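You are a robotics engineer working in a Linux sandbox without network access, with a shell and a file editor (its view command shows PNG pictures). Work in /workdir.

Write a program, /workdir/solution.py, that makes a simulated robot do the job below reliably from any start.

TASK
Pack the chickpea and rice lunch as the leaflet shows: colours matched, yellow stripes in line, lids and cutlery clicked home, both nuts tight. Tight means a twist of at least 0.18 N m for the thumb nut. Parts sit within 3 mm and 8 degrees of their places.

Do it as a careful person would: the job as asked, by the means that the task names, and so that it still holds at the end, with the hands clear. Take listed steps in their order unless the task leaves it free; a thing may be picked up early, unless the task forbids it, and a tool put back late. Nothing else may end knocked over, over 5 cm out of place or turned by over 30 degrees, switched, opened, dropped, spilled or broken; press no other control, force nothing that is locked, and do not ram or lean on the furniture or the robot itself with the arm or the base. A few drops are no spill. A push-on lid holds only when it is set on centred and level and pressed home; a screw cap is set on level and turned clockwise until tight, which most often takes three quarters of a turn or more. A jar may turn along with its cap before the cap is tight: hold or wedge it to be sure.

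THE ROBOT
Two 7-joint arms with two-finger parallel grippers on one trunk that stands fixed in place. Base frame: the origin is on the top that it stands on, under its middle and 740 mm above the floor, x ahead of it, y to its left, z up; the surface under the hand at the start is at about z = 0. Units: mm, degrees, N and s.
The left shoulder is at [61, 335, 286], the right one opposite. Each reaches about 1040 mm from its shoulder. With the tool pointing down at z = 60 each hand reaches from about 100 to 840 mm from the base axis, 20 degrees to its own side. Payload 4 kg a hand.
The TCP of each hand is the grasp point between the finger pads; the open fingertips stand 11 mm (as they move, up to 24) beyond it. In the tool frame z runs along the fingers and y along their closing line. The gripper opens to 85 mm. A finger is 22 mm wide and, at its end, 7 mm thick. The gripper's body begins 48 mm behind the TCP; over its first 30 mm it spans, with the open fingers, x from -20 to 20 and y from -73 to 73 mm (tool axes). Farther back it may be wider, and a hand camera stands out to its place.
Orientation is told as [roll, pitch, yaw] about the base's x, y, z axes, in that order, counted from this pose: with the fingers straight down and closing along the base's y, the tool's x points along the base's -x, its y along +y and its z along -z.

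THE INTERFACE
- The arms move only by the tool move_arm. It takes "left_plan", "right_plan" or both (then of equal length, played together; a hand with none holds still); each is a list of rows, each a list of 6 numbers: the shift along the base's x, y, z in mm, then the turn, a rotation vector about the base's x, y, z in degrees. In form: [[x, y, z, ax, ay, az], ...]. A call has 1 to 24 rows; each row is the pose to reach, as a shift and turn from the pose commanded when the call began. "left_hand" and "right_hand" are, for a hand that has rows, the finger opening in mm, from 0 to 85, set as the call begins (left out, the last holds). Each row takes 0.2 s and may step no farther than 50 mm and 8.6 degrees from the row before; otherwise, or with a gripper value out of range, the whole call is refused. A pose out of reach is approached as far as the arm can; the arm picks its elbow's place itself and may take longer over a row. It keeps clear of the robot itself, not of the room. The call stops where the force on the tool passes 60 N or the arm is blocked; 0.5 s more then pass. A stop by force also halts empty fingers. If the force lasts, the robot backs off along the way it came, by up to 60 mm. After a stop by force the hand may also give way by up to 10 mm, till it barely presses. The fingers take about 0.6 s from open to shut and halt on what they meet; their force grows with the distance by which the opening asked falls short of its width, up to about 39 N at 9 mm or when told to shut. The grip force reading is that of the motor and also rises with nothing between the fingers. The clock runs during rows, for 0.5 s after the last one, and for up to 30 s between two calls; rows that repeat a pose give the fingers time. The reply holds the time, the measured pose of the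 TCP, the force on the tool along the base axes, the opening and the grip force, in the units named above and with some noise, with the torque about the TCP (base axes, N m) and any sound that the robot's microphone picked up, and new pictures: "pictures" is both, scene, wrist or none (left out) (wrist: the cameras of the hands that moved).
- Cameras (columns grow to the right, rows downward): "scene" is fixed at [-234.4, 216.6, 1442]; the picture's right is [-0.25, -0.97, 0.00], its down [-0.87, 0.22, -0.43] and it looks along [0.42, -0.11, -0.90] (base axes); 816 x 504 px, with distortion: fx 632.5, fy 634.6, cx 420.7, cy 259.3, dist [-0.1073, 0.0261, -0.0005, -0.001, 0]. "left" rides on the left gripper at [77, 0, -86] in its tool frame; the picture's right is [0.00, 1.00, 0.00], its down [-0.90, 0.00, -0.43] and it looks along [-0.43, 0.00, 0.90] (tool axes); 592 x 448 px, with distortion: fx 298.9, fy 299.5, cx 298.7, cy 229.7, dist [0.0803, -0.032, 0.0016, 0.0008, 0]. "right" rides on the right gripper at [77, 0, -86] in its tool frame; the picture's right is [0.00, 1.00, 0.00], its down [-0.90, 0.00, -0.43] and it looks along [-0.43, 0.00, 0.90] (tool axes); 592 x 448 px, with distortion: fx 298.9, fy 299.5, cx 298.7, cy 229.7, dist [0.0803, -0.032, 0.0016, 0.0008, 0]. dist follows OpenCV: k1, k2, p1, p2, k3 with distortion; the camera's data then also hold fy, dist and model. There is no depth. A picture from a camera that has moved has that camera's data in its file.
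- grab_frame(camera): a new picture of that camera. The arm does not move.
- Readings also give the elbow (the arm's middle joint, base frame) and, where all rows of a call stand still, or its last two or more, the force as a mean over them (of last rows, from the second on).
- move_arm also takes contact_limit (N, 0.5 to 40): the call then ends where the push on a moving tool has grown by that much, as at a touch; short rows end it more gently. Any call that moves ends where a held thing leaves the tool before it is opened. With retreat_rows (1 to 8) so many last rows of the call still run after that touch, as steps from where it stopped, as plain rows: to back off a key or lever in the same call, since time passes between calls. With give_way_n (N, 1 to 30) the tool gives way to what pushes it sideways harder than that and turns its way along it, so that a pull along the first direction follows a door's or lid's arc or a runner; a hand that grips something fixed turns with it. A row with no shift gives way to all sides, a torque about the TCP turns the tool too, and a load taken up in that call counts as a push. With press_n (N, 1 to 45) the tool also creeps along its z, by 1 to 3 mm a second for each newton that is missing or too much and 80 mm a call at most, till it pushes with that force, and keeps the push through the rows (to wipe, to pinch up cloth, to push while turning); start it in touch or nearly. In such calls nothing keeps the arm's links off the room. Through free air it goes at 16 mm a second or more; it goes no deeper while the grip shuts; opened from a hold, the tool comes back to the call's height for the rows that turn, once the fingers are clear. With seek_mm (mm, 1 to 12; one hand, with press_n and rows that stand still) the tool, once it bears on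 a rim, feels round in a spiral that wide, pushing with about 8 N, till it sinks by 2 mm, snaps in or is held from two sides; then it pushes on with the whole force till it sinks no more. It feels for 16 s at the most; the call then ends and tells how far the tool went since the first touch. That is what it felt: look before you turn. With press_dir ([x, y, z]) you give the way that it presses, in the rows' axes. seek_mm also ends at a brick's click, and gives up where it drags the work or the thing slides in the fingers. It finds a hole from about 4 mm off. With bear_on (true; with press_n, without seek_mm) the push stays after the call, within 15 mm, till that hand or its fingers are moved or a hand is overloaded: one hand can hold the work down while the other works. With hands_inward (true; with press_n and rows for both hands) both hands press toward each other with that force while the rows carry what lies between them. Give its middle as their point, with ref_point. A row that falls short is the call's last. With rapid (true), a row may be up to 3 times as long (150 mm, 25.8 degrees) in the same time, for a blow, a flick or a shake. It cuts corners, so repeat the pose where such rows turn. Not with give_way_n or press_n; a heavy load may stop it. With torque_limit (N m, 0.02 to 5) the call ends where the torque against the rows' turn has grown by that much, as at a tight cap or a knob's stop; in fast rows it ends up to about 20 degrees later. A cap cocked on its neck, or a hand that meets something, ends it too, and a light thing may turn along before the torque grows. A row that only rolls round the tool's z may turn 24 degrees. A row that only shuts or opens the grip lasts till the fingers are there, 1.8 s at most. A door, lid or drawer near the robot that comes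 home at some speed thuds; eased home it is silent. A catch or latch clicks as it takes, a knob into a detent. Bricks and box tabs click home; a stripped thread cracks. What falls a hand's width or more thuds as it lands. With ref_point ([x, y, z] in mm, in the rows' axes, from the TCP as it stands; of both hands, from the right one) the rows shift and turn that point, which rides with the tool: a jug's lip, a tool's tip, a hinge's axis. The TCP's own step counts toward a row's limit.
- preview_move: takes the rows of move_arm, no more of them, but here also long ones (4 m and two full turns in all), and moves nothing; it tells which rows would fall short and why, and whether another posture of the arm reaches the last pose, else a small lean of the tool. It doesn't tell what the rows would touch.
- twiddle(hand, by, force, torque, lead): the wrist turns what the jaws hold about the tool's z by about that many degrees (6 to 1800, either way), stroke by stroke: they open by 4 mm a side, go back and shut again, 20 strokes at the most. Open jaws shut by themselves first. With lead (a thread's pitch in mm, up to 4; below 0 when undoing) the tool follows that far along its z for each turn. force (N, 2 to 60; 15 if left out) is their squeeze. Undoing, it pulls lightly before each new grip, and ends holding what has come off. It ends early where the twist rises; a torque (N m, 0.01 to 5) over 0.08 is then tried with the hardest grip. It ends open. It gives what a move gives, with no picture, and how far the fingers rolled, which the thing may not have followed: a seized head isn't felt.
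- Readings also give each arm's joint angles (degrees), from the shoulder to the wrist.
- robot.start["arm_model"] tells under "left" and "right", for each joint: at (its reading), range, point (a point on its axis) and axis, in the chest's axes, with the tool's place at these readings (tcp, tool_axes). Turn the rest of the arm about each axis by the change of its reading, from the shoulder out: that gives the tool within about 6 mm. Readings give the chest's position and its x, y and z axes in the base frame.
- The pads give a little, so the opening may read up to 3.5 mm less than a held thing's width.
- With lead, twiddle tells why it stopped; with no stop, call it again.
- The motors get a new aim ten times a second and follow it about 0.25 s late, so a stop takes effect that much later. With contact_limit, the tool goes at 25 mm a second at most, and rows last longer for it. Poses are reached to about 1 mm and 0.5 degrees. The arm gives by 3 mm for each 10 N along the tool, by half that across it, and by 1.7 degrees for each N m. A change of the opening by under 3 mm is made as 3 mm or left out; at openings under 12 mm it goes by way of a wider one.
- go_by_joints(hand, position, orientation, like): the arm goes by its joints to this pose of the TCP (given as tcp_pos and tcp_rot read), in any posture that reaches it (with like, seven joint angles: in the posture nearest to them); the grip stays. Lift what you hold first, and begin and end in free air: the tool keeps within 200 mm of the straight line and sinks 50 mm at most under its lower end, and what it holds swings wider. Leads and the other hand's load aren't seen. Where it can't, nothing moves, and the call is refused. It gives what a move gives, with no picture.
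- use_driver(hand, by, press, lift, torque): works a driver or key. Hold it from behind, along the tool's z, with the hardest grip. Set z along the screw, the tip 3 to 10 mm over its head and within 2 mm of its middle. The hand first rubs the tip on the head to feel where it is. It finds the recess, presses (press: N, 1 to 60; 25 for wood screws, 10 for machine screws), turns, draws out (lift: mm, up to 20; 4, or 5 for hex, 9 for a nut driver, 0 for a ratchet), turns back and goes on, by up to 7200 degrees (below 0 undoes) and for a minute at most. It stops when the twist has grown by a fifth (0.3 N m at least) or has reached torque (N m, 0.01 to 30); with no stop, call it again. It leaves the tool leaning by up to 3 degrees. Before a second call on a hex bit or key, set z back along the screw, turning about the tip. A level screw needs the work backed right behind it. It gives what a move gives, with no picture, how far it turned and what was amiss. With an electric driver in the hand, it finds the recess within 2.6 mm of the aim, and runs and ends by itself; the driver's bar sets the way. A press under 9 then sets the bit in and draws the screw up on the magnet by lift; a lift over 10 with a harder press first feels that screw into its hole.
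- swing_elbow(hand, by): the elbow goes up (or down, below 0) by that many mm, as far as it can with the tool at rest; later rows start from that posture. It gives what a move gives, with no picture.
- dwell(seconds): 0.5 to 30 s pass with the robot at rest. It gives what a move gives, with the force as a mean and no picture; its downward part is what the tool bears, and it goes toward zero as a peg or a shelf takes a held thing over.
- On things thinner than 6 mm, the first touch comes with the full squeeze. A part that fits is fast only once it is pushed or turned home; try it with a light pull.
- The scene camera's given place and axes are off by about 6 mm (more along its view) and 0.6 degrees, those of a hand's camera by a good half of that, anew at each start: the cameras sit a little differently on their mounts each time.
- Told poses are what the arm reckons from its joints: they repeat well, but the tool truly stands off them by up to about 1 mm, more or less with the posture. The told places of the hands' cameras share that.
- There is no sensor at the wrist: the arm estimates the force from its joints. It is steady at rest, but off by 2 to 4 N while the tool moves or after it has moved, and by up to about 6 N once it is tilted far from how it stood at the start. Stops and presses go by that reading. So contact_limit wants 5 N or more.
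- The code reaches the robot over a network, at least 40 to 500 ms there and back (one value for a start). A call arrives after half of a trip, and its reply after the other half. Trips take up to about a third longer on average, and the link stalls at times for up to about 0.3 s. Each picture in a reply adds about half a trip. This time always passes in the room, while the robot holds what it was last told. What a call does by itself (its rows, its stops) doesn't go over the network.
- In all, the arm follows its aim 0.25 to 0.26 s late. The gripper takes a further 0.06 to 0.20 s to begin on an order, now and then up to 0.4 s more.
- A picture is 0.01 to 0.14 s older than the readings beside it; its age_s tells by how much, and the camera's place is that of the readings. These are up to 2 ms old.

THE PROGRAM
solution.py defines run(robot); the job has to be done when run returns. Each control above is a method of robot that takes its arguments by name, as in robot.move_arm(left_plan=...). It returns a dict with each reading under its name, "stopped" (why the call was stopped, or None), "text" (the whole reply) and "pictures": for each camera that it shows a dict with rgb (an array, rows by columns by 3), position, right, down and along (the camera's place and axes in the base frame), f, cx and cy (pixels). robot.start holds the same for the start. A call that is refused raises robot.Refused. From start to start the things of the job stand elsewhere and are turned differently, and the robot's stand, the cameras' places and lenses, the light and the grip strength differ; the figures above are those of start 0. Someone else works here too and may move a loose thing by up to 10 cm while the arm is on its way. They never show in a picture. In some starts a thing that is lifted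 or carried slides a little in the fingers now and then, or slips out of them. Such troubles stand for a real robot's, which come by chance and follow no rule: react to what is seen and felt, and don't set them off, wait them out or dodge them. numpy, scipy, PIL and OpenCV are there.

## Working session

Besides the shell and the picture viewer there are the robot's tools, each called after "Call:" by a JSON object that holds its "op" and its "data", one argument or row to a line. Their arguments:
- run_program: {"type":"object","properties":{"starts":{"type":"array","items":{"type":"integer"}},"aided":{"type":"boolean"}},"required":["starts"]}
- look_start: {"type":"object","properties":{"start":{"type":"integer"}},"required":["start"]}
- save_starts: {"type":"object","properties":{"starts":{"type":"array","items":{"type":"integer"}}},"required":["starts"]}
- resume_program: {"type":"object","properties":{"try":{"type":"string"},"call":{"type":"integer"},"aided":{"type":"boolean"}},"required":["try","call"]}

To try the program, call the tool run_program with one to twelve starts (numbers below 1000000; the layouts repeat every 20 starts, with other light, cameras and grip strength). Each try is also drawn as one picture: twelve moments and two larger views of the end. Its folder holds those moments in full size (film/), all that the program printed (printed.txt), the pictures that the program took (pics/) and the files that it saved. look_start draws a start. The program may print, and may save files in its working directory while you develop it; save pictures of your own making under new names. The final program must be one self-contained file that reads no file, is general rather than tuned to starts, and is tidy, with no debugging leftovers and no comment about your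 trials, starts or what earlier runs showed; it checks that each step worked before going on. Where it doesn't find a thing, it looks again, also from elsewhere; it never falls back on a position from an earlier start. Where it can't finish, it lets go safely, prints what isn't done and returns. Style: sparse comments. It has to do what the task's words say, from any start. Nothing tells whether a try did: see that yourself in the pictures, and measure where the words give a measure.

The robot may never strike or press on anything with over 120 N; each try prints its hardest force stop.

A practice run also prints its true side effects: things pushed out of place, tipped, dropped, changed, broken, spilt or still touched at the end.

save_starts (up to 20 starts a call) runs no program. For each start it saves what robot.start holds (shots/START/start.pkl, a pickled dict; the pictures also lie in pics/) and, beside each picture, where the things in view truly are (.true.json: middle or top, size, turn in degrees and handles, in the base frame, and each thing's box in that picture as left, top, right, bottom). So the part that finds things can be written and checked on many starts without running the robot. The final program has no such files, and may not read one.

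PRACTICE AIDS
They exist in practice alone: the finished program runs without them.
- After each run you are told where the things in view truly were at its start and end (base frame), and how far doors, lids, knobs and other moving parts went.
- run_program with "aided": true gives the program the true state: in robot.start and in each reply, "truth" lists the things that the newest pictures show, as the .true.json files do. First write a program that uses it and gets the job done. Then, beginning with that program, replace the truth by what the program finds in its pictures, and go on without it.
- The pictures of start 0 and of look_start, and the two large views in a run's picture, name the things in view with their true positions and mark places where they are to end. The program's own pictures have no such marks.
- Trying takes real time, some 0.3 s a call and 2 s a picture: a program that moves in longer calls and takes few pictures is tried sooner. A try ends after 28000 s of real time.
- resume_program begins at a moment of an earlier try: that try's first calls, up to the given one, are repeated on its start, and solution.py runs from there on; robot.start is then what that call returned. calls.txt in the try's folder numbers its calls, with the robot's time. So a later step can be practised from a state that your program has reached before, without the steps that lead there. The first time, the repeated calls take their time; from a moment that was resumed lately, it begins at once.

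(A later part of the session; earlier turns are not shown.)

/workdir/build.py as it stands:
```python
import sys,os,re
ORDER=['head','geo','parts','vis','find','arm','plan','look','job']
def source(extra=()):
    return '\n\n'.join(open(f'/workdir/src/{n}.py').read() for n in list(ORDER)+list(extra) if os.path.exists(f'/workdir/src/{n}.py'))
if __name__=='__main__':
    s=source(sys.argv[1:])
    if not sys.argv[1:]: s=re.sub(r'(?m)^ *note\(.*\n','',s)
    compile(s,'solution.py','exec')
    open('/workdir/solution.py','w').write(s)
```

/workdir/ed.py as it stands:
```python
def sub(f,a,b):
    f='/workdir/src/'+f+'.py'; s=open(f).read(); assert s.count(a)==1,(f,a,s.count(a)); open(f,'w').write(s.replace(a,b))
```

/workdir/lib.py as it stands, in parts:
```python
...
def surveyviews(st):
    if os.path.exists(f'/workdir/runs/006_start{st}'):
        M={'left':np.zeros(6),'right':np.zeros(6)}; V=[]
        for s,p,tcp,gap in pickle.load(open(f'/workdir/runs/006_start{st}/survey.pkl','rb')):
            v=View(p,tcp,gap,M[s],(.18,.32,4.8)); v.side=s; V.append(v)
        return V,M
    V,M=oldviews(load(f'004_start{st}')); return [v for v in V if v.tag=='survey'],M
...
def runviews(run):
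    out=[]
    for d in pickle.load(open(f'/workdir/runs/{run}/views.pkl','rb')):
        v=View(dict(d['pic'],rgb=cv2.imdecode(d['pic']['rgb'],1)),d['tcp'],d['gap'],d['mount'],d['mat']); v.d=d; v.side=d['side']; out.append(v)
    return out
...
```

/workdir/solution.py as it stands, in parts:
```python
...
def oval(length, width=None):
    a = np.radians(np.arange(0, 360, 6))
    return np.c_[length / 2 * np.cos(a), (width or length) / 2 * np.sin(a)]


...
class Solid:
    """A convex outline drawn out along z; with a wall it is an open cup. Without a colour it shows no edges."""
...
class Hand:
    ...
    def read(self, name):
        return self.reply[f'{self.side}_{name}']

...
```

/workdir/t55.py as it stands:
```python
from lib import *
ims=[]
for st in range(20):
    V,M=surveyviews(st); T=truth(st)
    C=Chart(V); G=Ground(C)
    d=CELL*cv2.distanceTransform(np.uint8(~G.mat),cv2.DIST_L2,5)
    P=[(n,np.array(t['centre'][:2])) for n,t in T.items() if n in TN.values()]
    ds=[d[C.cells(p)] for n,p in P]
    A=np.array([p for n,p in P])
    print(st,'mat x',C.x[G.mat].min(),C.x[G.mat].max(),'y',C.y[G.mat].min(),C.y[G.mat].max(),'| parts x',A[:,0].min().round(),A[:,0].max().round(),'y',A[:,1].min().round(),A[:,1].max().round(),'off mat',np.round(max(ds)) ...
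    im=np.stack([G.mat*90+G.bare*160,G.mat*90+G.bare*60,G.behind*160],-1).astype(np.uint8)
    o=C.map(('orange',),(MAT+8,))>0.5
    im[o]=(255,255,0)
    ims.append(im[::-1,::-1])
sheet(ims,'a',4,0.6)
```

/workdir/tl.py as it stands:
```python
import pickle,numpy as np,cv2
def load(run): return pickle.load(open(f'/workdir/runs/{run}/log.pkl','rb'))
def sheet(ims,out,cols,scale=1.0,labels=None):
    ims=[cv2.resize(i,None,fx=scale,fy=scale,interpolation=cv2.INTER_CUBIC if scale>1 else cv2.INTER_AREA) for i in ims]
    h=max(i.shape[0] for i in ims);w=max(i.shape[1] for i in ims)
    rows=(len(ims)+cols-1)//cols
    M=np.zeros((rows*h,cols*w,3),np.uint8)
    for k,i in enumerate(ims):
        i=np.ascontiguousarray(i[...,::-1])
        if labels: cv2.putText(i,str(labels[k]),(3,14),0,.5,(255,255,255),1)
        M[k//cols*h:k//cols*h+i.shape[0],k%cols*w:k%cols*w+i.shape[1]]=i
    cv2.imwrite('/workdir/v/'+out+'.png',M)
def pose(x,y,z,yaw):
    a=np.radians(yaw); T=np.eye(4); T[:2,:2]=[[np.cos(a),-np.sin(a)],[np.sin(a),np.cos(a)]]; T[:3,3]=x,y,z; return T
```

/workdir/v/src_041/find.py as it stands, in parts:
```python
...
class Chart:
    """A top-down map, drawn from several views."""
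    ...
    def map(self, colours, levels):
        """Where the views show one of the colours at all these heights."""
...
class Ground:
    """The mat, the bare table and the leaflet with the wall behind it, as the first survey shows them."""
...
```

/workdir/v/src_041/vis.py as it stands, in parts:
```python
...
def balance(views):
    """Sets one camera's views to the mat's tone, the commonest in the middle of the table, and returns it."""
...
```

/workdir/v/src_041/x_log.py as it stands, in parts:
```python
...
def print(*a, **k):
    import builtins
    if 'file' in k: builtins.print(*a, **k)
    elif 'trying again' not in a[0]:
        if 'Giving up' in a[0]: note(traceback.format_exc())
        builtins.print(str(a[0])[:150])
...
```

```bash
cd /workdir && export OMP_NUM_THREADS=1 OPENBLAS_NUM_THREADS=1 && grep -n "behind" src/*.py t4.py t52.py t42.py synth.py | cut -c1-140 && python3 - <<'E'
from ed import sub
sub('find','''        patches = cv2.morphologyEx(np.uint8(chart.map(('mat',)''','''        self.behind |= chart.y < chart.y[0, self.bare.mean(0) > 0.1].min(initial=-400)
        patches = cv2.morphologyEx(np.uint8(chart.map(('mat',)''')
E
sed -i 's/\.behind\b/.beyond/g' src/*.py t4.py t52.py t42.py synth.py t55.py && sed -n '/^class Ground/,$p' src/find.py && python3 - <<'E'
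from lib import *
for st in range(20):
    V,M=surveyviews(st); C=Chart(V); G=Ground(C)
    print(st, C.y[0][~G.beyond[0]].min(), end=' | ')
E
cat src/vis.py
```

```text
src/find.py:166:    """The mat, the bare table and the leaflet with the wall behind it, as the first survey shows them."""
src/find.py:171:        self.backdrop, self.behind = [], np.zeros(chart.x.shape, bool)
src/find.py:183:            self.behind = (chart.x > foot) & (chart.y < left + 0.5 * (chart.x - foot))
src/find.py:188:        self.mat = (patches > 0) & ~self.bare & ~self.behind
src/look.py:87:            search(chart, [p for p in group if p.pose is None], self.standing(), far | self.ground.behind)
src/look.py:205:                       for _, guess in Chart(views).candidates(stack, np.zeros_like(self.ground.behind))]
t4.py:8:        known+=search(C,[p for p in grp if p.pose is None],known,G.behind)
t4.py:17:    im=np.stack([G.mat*90+G.bare*160,G.mat*90+G.bare*60,G.behind*160],-1).astype(np.uint8)
synth.py:27:    G.behind=(c.x>foot)&(c.y<left+.5*(c.x-foot))
synth.py:28:    on=(c.x>dx-284)&(c.x<dx+190)&(abs(c.y-dy)<436); G.bare=~on; G.mat=on&~G.behind
class Ground:
    """The mat, the bare table and the leaflet with the wall behind it, as the first survey shows them."""

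    def __init__(self, chart):
        self.chart = Chart([])
        self.bare = cv2.medianBlur(chart.map(('wood',), (MAT,)), 5) > 0.6
        self.backdrop, self.beyond = [], np.zeros(chart.x.shape, bool)
        paper = cv2.morphologyEx(np.uint8(chart.map(('paper',), (MAT,)) > 0.4), cv2.MORPH_CLOSE, np.ones((5, 5)))
        count, labels, stats, _ = cv2.connectedComponentsWithStats(paper)
        widest = 1 + stats[1:, cv2.CC_STAT_WIDTH].argmax() if count > 1 else 0
        if widest and stats[widest, cv2.CC_STAT_WIDTH] * CELL > 250:
            sheet = labels == widest
            foot = np.percentile(np.where(sheet, chart.x, np.inf).min(0)[sheet.any(0)], 30)
            edge = chart.y[sheet & (np.abs(chart.x - foot - 6) < 7)]
            left, right = edge.max(), min(edge.min(), edge.max() - 420)
            profile = [(foot, 0), (foot + 200, 0), (foot + 200, 290), (foot + 90, 290)]
            self.backdrop = [(Solid(profile, -left, -right, at=turn(x=90)), np.eye(4)),
                             (block(0, 300, -1200, 1200, 0, 900), shift(foot + 192))]
            self.beyond = (chart.x > foot) & (chart.y < left + 0.5 * (chart.x - foot))
        self.beyond |= chart.y < chart.y[0, self.bare.mean(0) > 0.1].min(initial=-400)
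        patches = cv2.morphologyEx(np.uint8(chart.map(('mat',), (MAT,)) > 0.4), cv2.MORPH_OPEN, np.ones((9, 9)))
        _, labels, stats, _ = cv2.connectedComponentsWithStats(patches)
        for k in np.argsort(stats[1:, cv2.CC_STAT_AREA])[-1:]:
            patches = cv2.fillConvexPoly(0 * patches, cv2.convexHull(cv2.findNonZero(np.uint8(labels == k + 1))), 1)
        self.mat = (patches > 0) & ~self.bare & ~self.beyond

    def level(self, points):
        return np.where(self.bare[self.chart.cells(points)], 0, MAT)
0 -526.0 | 1 -544.0 | 2 -560.0 | 3 -534.0 | 4 -434.0 | 5 -528.0 | 6 -400.0 | 7 -536.0 | 8 -528.0 | 9 -560.0 | 10 -400.0 | 11 -486.0 | 12 -534.0 | 13 -442.0 | 14 -536.0 | 15 -528.0 | 16 -490.0 | 17 -532.0 | 18 -432.0 | 19 -522.0 | # ---------------------------------------------------------------- pictures

CAMERA = shift(76.8, 0, -86.3) @ np.array([[0, -0.9026, -0.4305, 0], [1, 0, 0, 0], [0, -0.4305, 0.9026, 0], [0, 0, 0, 1]])
HUES = {'red': (-38, 22, 0.30), 'orange': (28, 69, 0.33), 'yellow': (71, 112, 0.36), 'green': (122, 172, 0.33),
        'teal': (176, 218, 0.30), 'blue': (222, 268, 0.40)}


def ramp(value, start, end):
    return np.clip((value - start) / (end - start), 0, 1)


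def tones(rgb):
    """Red over green, green over blue and brightness, as logarithms."""
    log = np.log(np.asarray(rgb, np.float32) + 6)
    return np.stack([log[..., 0] - log[..., 1], log[..., 1] - log[..., 2], log.mean(-1)], -1)


def likeness(tone, colour):
    """How much tones, taken relative to the mat's, look like the colour."""
    a, b, light = tone[..., 0], tone[..., 1], tone[..., 2]
    if colour in HUES:
        start, end, strength = HUES[colour]
        off = np.abs(wrap(np.degrees(np.arctan2(b, a)) - (start + end) / 2))
        return ramp(off - (end - start) / 2, 5, -5) * ramp(np.hypot(a, b), strength - 0.1, strength + 0.1)
    if colour == 'steel':
        return ramp(a, -0.25, -0.12) * ramp(light, -0.7, -0.4)
    if colour == 'cream':
        return ramp(light, 0.25, 0.45) * ramp(a, 0.15, 0.05)
    if colour == 'mat':
        return ramp(np.hypot(a, b), 0.11, 0.06) * ramp(np.abs(light + 0.2), 0.6, 0.45)
    if colour == 'wood':
        return ramp(a, 0.06, 0.12) * ramp(np.hypot(a - 0.15, b - 0.05), 0.25, 0.18)
    if colour == 'paper':
        return ramp(np.hypot(a + 0.05, b + 0.1), 0.25, 0.18) * ramp(light, 0.15, 0.3)
    grey = ramp(np.hypot(a + 0.1, b + 0.16), 0.34, 0.2)
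    if colour == 'white':
        return grey * ramp(light - 2.5 * np.clip(b, -0.15, 0.1), 0.15, 0.55)
    return grey * ramp(light + 1.5 * np.clip(b, -0.2, 0), -0.4, -0.7)


class View:
    """A picture of a hand's camera. The mount is the hand's own array, so calibration reaches earlier views."""

    def __init__(self, picture, tcp, gap, mount, mat):
        self.rgb = np.asarray(picture['rgb'], np.float32)
        self.focal = np.array([picture['f'], picture.get('fy', picture['f'])])
        self.centre = np.array([picture['cx'], picture['cy']])
        self.dist = np.asarray(picture.get('dist', np.zeros(5)), float)
        axes = np.stack([picture['right'], picture['down'], picture['along']], 1)
        self.tool = shift(*tcp)
        self.tool[:3, :3] = Rotation.from_matrix(axes @ CAMERA[:3, :3].T).as_matrix()
        self.gap, self.mount = int(round(gap)), mount
        self.mat = self.mat_tone(mat)
        self.masks, self.load = {}, []

    def mat_tone(self, usual):
        tone = tones(cv2.resize(self.rgb[:int(0.58 * len(self.rgb))], None, fx=0.2, fy=0.2,
                                interpolation=cv2.INTER_AREA)).reshape(-1, 3)
        found = np.array(usual, float)
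        for width in (0.05, 0.04, 0.04):
            near = np.hypot(*(tone[:, :2] - found[:2]).T) < width
            if near.mean() < 0.08:
                return np.array(usual, float)
            found = np.r_[np.median(tone[near, :2], 0), np.percentile(tone[near, 2], 60)]
        return found

    @property
    def pose(self):
        return self.tool @ CAMERA @ twist(self.mount[:3], self.mount[3:])

    def pixels(self, q):
        """Pixels of points given in the camera's frame."""
        depth = np.maximum(q[..., 2], 1.0)
        x, y = np.clip(q[..., 0] / depth, -1.5, 1.5), np.clip(q[..., 1] / depth, -1.5, 1.5)
        k1, k2, p1, p2, k3 = self.dist
        r = x * x + y * y
        gain = 1 + r * (k1 + r * (k2 + r * k3))
        return np.stack([x * gain + 2 * p1 * x * y + p2 * (r + 2 * x * x),
                         y * gain + 2 * p2 * x * y + p1 * (r + 2 * y * y)], -1) * self.focal + self.centre

    def project(self, points):
        return self.pixels(apply(inv(self.pose), points))

    def within(self, uv, border=3):
        size = np.array(self.rgb.shape[1::-1])
        return ((uv > border) & (uv < size - 1 - border)).all(-1)

    def sample(self, uv, image=None):
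        uv = np.asarray(uv, np.float32)
        flat = uv.reshape(-1, uv.shape[-2], 2)
        image = self.rgb if image is None else image
        out = cv2.remap(image, flat[..., 0], flat[..., 1], cv2.INTER_LINEAR, borderMode=cv2.BORDER_REPLICATE)
        return out.reshape(uv.shape[:-1] + image.shape[2:])

    def mask(self, colour):
        """An image of how much each pixel looks like the colour, or is clear of the hand."""
        if colour not in self.masks:
            if colour == 'clear':
                image = np.ones(self.rgb.shape[:2], np.float32)
                for solid in fingers(self.gap):
                    hull = cv2.convexHull(np.round(self.project(apply(self.tool, solid.skin()))).astype(np.int32))
                    cv2.fillConvexPoly(image, hull, 0)
                image = cv2.erode(image, np.ones((17, 17)))
            elif colour == 'grain':
                tone = tones(self.rgb) - self.mat
                down, across = np.gradient(cv2.GaussianBlur(tone[..., 2], (0, 0), 1))
                a, b, c = (cv2.GaussianBlur(k, (0, 0), 2.5) for k in (down * down, down * across, across * across))
                speckle = np.sqrt(np.maximum((a + c) / 2 - np.hypot((a - c) / 2, b), 0))
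                off = np.linalg.norm((cv2.blur(tone, (5, 5)) - (0.04, 0.07, -0.05)) * (1, 1, 0.4), axis=-1)
                image = ramp(speckle - np.median(speckle), 0.006, 0.016) * ramp(off, 0.2, 0.12)
            else:
                image = likeness(tones(cv2.GaussianBlur(self.rgb, (0, 0), 0.7)) - self.mat, colour)
            self.masks[colour] = np.uint8(255 * image + 0.5)
        return self.masks[colour] / np.float32(255)

    def clear(self, uv):
        return self.within(uv) * self.sample(uv, self.mask('clear'))

    def hidden(self, points, obstacles, grow=1.0):
        """Which points the hand, its load or the obstacles, pairs of a solid and its pose, hide."""
        eye = self.pose[:3, 3]
        rays = points - eye
        length = np.linalg.norm(rays, axis=1)
        out = np.zeros(len(points), bool)
        for solid, pose, margin in ([(s, self.tool, grow) for s in fingers(self.gap)]
                                    + [(s, p, 0.3) for s, p in [*obstacles, *self.load] if not s.hole]):
            to = apply(pose, solid.middle) - eye
            along = np.clip(rays @ to / length, 0, length)
            near = ~out & (to @ to - 2 * along * (rays @ to) / length + along ** 2 < (solid.radius + margin + 1) ** 2)
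            if near.any():
                out[near] = solid.hides(pose, points[near], eye, margin)
        return out


def balance(views):
    """Sets one camera's views to the mat's tone, the commonest in the middle of the table, and returns it."""
    middle = np.array([(x, y, MAT) for x in range(280, 560, 15) for y in range(-100, 500, 15)], float)
    spots = [(view, view.project(middle)[None]) for view in views]
    tone = np.vstack([tones(view.sample(uv, cv2.blur(view.rgb, (5, 5))))[view.clear(uv) > 0.5] for view, uv in spots])
    near = np.linalg.norm(tone[:, None, :2] - tone[:, :2], axis=-1) < 0.03
    usual = np.median(tone[near[near.sum(1).argmax()]], 0)
    for view in views:
        view.mat = view.mat_tone(usual)
    return np.median([view.mat for view in views], 0)


class Sighting:
    """The edges of a part that one view should show, and the edges that its picture does show near them."""

    def __init__(self, view, part, pose, obstacles=(), grow=1.0):
        self.view = view
        eye = apply(inv(pose), view.pose[:3, 3])
        found = []
        for solid in part.solids:
            if solid.colour:
                points, tangents, outward, kinds = solid.edges(eye)
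                world = apply(pose, points)
                keep = view.within(view.project(world))
                if keep.any():
                    others = [(s, pose) for s in part.solids if s is not solid and not (solid.hole and s.at is solid.at)]
                    keep[keep] = ~view.hidden(world[keep], others + list(obstacles), grow)
                found.append([f[keep] for f in (points, tangents, outward, kinds, np.full(len(keep), solid.colour, 'U6'))])
        self.points, self.tangents, self.outward, self.kinds, self.colours = (np.concatenate(f) for f in zip(*found))
        self.expected = len(self.points)
        self.foods = [c for c in part.looks if c not in (part.colour, 'grain')]

    def search(self, placed, reach):
        """Lists the likely edges across each model edge; placed takes the part into the camera's frame."""
        view = self.view
        self.start = view.pixels(apply(placed, self.points))
        along = view.pixels(apply(placed, self.points + 0.1 * self.tangents)) - self.start
        along /= np.linalg.norm(along, axis=1, keepdims=True) + 1e-12
        out = view.pixels(apply(placed, self.points + 0.1 * self.outward)) - self.start
        self.normals = np.c_[along[:, 1], -along[:, 0]]
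        self.normals *= np.where((self.normals * out).sum(1) < 0, -1, 1)[:, None]
        steps = np.arange(-reach - 2, reach + 2.1, 0.5)
        line = self.start[:, None] + steps[None, :, None] * self.normals[:, None]
        colour = sum(view.sample(line + k * along[:, None]) for k in (-1.2, 0, 1.2)) / 3
        tone = tones(colour) - view.mat
        food = np.max([np.zeros(tone.shape[:2])] + [likeness(tone, name) for name in self.foods], 0)
        like = food.copy()
        for name in set(self.colours):
            rows = self.colours == name
            like[rows] = np.maximum(like[rows], likeness(tone[rows], name))
        linear = (colour / 255) ** GAMMA
        slope = (linear[:, 5:-3] - linear[:, 3:-5]) + 0.5 * (linear[:, 6:-2] - linear[:, 2:-6])
        scale = np.maximum(linear[:, 6:-2], linear[:, 2:-6]).mean(-1) + 0.02
        rate = np.linalg.norm(slope, axis=-1)
        inside = np.maximum(like[:, :-8], like[:, 2:-6])
        outside = like[:, 8:]
        darker = ramp(-slope.sum(-1) / (rate + 1e-9), 0, 1)
        kinds = self.kinds[:, None]
        lip = np.maximum(inside * np.maximum(darker, 1 - outside), food[:, 8:] * (1 - food[:, :-8]))
        match = np.where(kinds == LIP, lip, inside * np.where(kinds == CREASE, darker, 1 - 0.6 * outside))
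        contrast = rate / scale
        merit = contrast ** 2 / (contrast ** 2 + 0.2 ** 2) * (0.08 + 0.92 * match)
        peak = (rate[:, 1:-1] >= rate[:, :-2]) & (rate[:, 1:-1] > rate[:, 2:])
        merit = merit[:, 1:-1] * peak * (0.4 + 0.6 * rate[:, 1:-1] / (rate.max(1, keepdims=True) + 1e-9))
        best = np.argsort(-merit, 1)[:, :4]
        a, b, c = (np.take_along_axis(rate, best + k, 1) for k in range(3))
        self.offsets = steps[5:-5][best] + 0.5 * np.clip(0.5 * (a - c) / np.minimum(a - 2 * b + c, -1e-9), -0.5, 0.5)
        self.merits = np.take_along_axis(merit, best, 1)

    def travel(self, placed):
        return ((self.view.pixels(apply(placed, self.points)) - self.start) * self.normals).sum(1)

    def pull(self, travel, blur):
        """For each edge point, how far the picture's edge lies from it and how much that counts."""
        miss = self.offsets - travel[:, None]
        weight = self.merits * np.exp(-0.5 * (miss / blur) ** 2)
        total = weight.sum(1)
        return (weight * miss).sum(1) / (total + 1e-9), total / (total + 0.25) * np.where(self.kinds == FOOT, 0.5, 1)

    def support(self, placed):
        miss = self.offsets - self.travel(placed)[:, None]
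        return (np.minimum(self.merits / 0.5, 1) * np.exp(-0.5 * miss ** 2)).max(1)


GAMMA = 1.5


def align(look, place, spread, stages):
    """Fits parameters, whose prior is 0 +- spread, so that model edges meet the pictures' edges.

    look(x) gives the sightings, place(x) for each of them the part's pose in the camera's frame.
    Returns the parameters, the mean support of the edge points and their number."""
    x, spread = np.zeros(len(spread)), np.asarray(spread, float)
    for blur in stages:
        sightings = look(x)
        used = [k for k, s in enumerate(sightings) if s.expected]
        if not used:
            return x, 0.0, 0
        placed = place(x)
        for k in used:
            sightings[k].search(placed[k], np.ceil(2.2 * blur + 1))

        def travels(at):
            poses = place(at)
            return [sightings[k].travel(poses[k]) for k in used]

        origin, base = x.copy(), travels(x)
        slopes = np.stack([np.concatenate(travels(x + 0.01 * e)) - np.concatenate(base) for e in np.eye(len(x))], 1) / 0.01
        cuts = np.cumsum([len(b) for b in base])[:-1]
        for _ in range(8):
            now = np.split(np.concatenate(base) + slopes @ (x - origin), cuts)
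            miss, weight = (np.concatenate(v) for v in zip(*(sightings[k].pull(t, blur) for k, t in zip(used, now))))
            weight = weight / max(blur, 1.2) ** 2
            stiffness = slopes.T * weight @ slopes + np.diag(spread ** -2)
            x = x + np.linalg.solve(stiffness, slopes.T @ (weight * miss) - x / spread ** 2)
    placed = place(x)
    support = np.concatenate([sightings[k].support(placed[k]) for k in used])
    return x, support.mean(), len(support)
```

```bash
cd /workdir && export OMP_NUM_THREADS=1 OPENBLAS_NUM_THREADS=1 && python3 - <<'E'
from ed import sub
sub('find','''        self.beyond |= chart.y < chart.y[0, self.bare.mean(0) > 0.1].min(initial=-400)
''','''        gap = (chart.y < -400) & (self.bare.mean(0) < 0.03)
        self.beyond |= chart.y <= chart.y[gap].max(initial=-np.inf)
''')
sub('find','''"""The mat, the bare table and the leaflet with the wall behind it, as the first survey shows them."""''','''"""The mat, the bare table up to its edge and the leaflet with the wall behind it, as the first survey shows them."""''')
E
python3 - <<'E'
from lib import *
for st in range(20):
    V,M=surveyviews(st); C=Chart(V); G=Ground(C)
    print(st, C.y[0][~G.beyond[0]].min(), end=' | ')
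print()
import glob
for r in sorted(glob.glob('runs/041_start*'))+sorted(glob.glob('runs/039_start*'))+sorted(glob.glob('runs/034_start*')):
    V=runviews(r[5:])[:9]
    for s in ('left','right'): balance([v for v in V if v.side==s])
    C=Chart(V); G=Ground(C)
    print(r[5:], C.y[0][~G.beyond[0]].min(), end=' | ')
E
```

```text
0 -526.0 | 1 -428.0 | 2 -436.0 | 3 -440.0 | 4 -436.0 | 5 -434.0 | 6 -400.0 | 7 -436.0 | 8 -436.0 | 9 -434.0 | 10 -400.0 | 11 -486.0 | 12 -436.0 | 13 -442.0 | 14 -436.0 | 15 -530.0 | 16 -490.0 | 17 -436.0 | 18 -434.0 | 19 -524.0 | 
041_start0 -528.0 | 041_start11 -488.0 | 041_start12 -436.0 | 041_start14 -436.0 | 041_start15 -530.0 | 041_start17 -436.0 | 041_start18 -434.0 | 041_start19 -526.0 | 041_start6 -400.0 | 039_start11 -488.0 | 039_start12 -436.0 | 039_start14 -436.0 | 039_start15 -530.0 | 039_start17 -436.0 | 039_start18 -434.0 | 039_start19 -526.0 | 039_start6 -400.0 | 034_start119 -532.0 | 034_start120 -536.0 | 034_start121 -440.0 | 034_start122 -436.0 | 034_start124 -434.0 | 034_start125 -432.0 | 034_start126 -400.0 | 034_start127 -434.0 | 034_start128 -430.0 | 
```

```bash
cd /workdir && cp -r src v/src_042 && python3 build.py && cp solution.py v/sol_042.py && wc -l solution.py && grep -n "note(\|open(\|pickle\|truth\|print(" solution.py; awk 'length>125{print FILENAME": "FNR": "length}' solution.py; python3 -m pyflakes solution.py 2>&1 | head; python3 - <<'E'
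import ast,re,collections
s=open('/workdir/solution.py').read(); t=ast.parse(s)
names=collections.Counter(re.findall(r'[A-Za-z_]\w*',s))
for n in ast.walk(t):
    if isinstance(n,(ast.FunctionDef,ast.ClassDef)) and names[n.name]<2: print('unused def',n.name)
    if isinstance(n,ast.FunctionDef):
        st={x.id for x in ast.walk(n) if isinstance(x,ast.Name) and isinstance(x.ctx,ast.Store)}
        ld={x.id for x in ast.walk(n) if isinstance(x,ast.Name) and isinstance(x.ctx,ast.Load)}
        ar={a.arg for a in n.args.args}
        if (st|ar)-ld-{'_','self'}: print(n.name,(st|ar)-ld-{'_','self'})
for n in t.body:
    if isinstance(n,ast.Assign):
        for x in ast.walk(n):
            if isinstance(x,ast.Name) and isinstance(x.ctx,ast.Store) and names[x.id]<2: print('unused const',x.id)
at=collections.Counter(x.attr for x in ast.walk(t) if isinstance(x,ast.Attribute) and isinstance(x.ctx,ast.Load))
print({x.attr for x in ast.walk(t) if isinstance(x,ast.Attribute) and isinstance(x.ctx,ast.Store)}-set(at))
E
grep -n "^ *#" solution.py | grep -v -- "-----"
```

```text
1891 solution.py
634:    def footprint(self, part, pose, grow=0.0):
743:        taken |= chart.footprint(part, part.pose) & (MAT in levels)
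748:        shape = chart.footprint(model, pose)
1349:        taken = far | ~chart.footprint(self.deep, self.deep.pose, 25)
1351:            taken |= chart.footprint(twin, twin.pose, 14)
1364:        on_mat = self.ground.mat[self.ground.chart.footprint(part, part.pose, 8)].all()
1489:                free &= ~chart.footprint(other, at, LEEWAY * (self.box_moved and other in self.packed))
1843:        print(f'{trouble}; trying again')
1888:        print(f'Giving up: {trouble}.')
1891:    print('Not done: ' + '; '.join(undone) + '.' if undone else 'The lunch is packed.')
solution.py: 280: 134
python3.13: No module named pyflakes
unused def run
set()
241:# The ways in which a fallen part can lie, each turned so that the fingers close along y.
1038:# kind: width between the pads, height of the fingertips, spots (x, y), headings of the hand
1127:        # The robot's shoulders, and the room beside them, into which no camera has looked.
1354:            # It may have one end up on the tier's wall.
1431:    # ---- choosing grips and places
1522:    # ---- taking
1601:        # A low part that the last grip missed is taken with the fingertips down on the ground.
1646:    # ---- setting
1761:    # ---- the nuts
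1837:    # ---- the steps
```

```bash
cd /workdir && python3 - <<'E'
from ed import sub
sub('parts','''        return [Solid(oval(size), 4.5, 15.7, colour, at, hole=size < 10) for size in (26.5, 6.7)] + [Solid(oval(14), 0, 4.5, 'steel')]
''','''        return ([Solid(oval(size), 4.5, 15.7, colour, at, hole=size < 10) for size in (26.5, 6.7)]
                + [Solid(oval(14), 0, 4.5, 'steel')])
''')
E
rm -rf v/src_042 && cp -r src v/src_042 && python3 build.py && cp solution.py v/sol_042.py && python3 -c "import solution"
```

```text
(no output)
```

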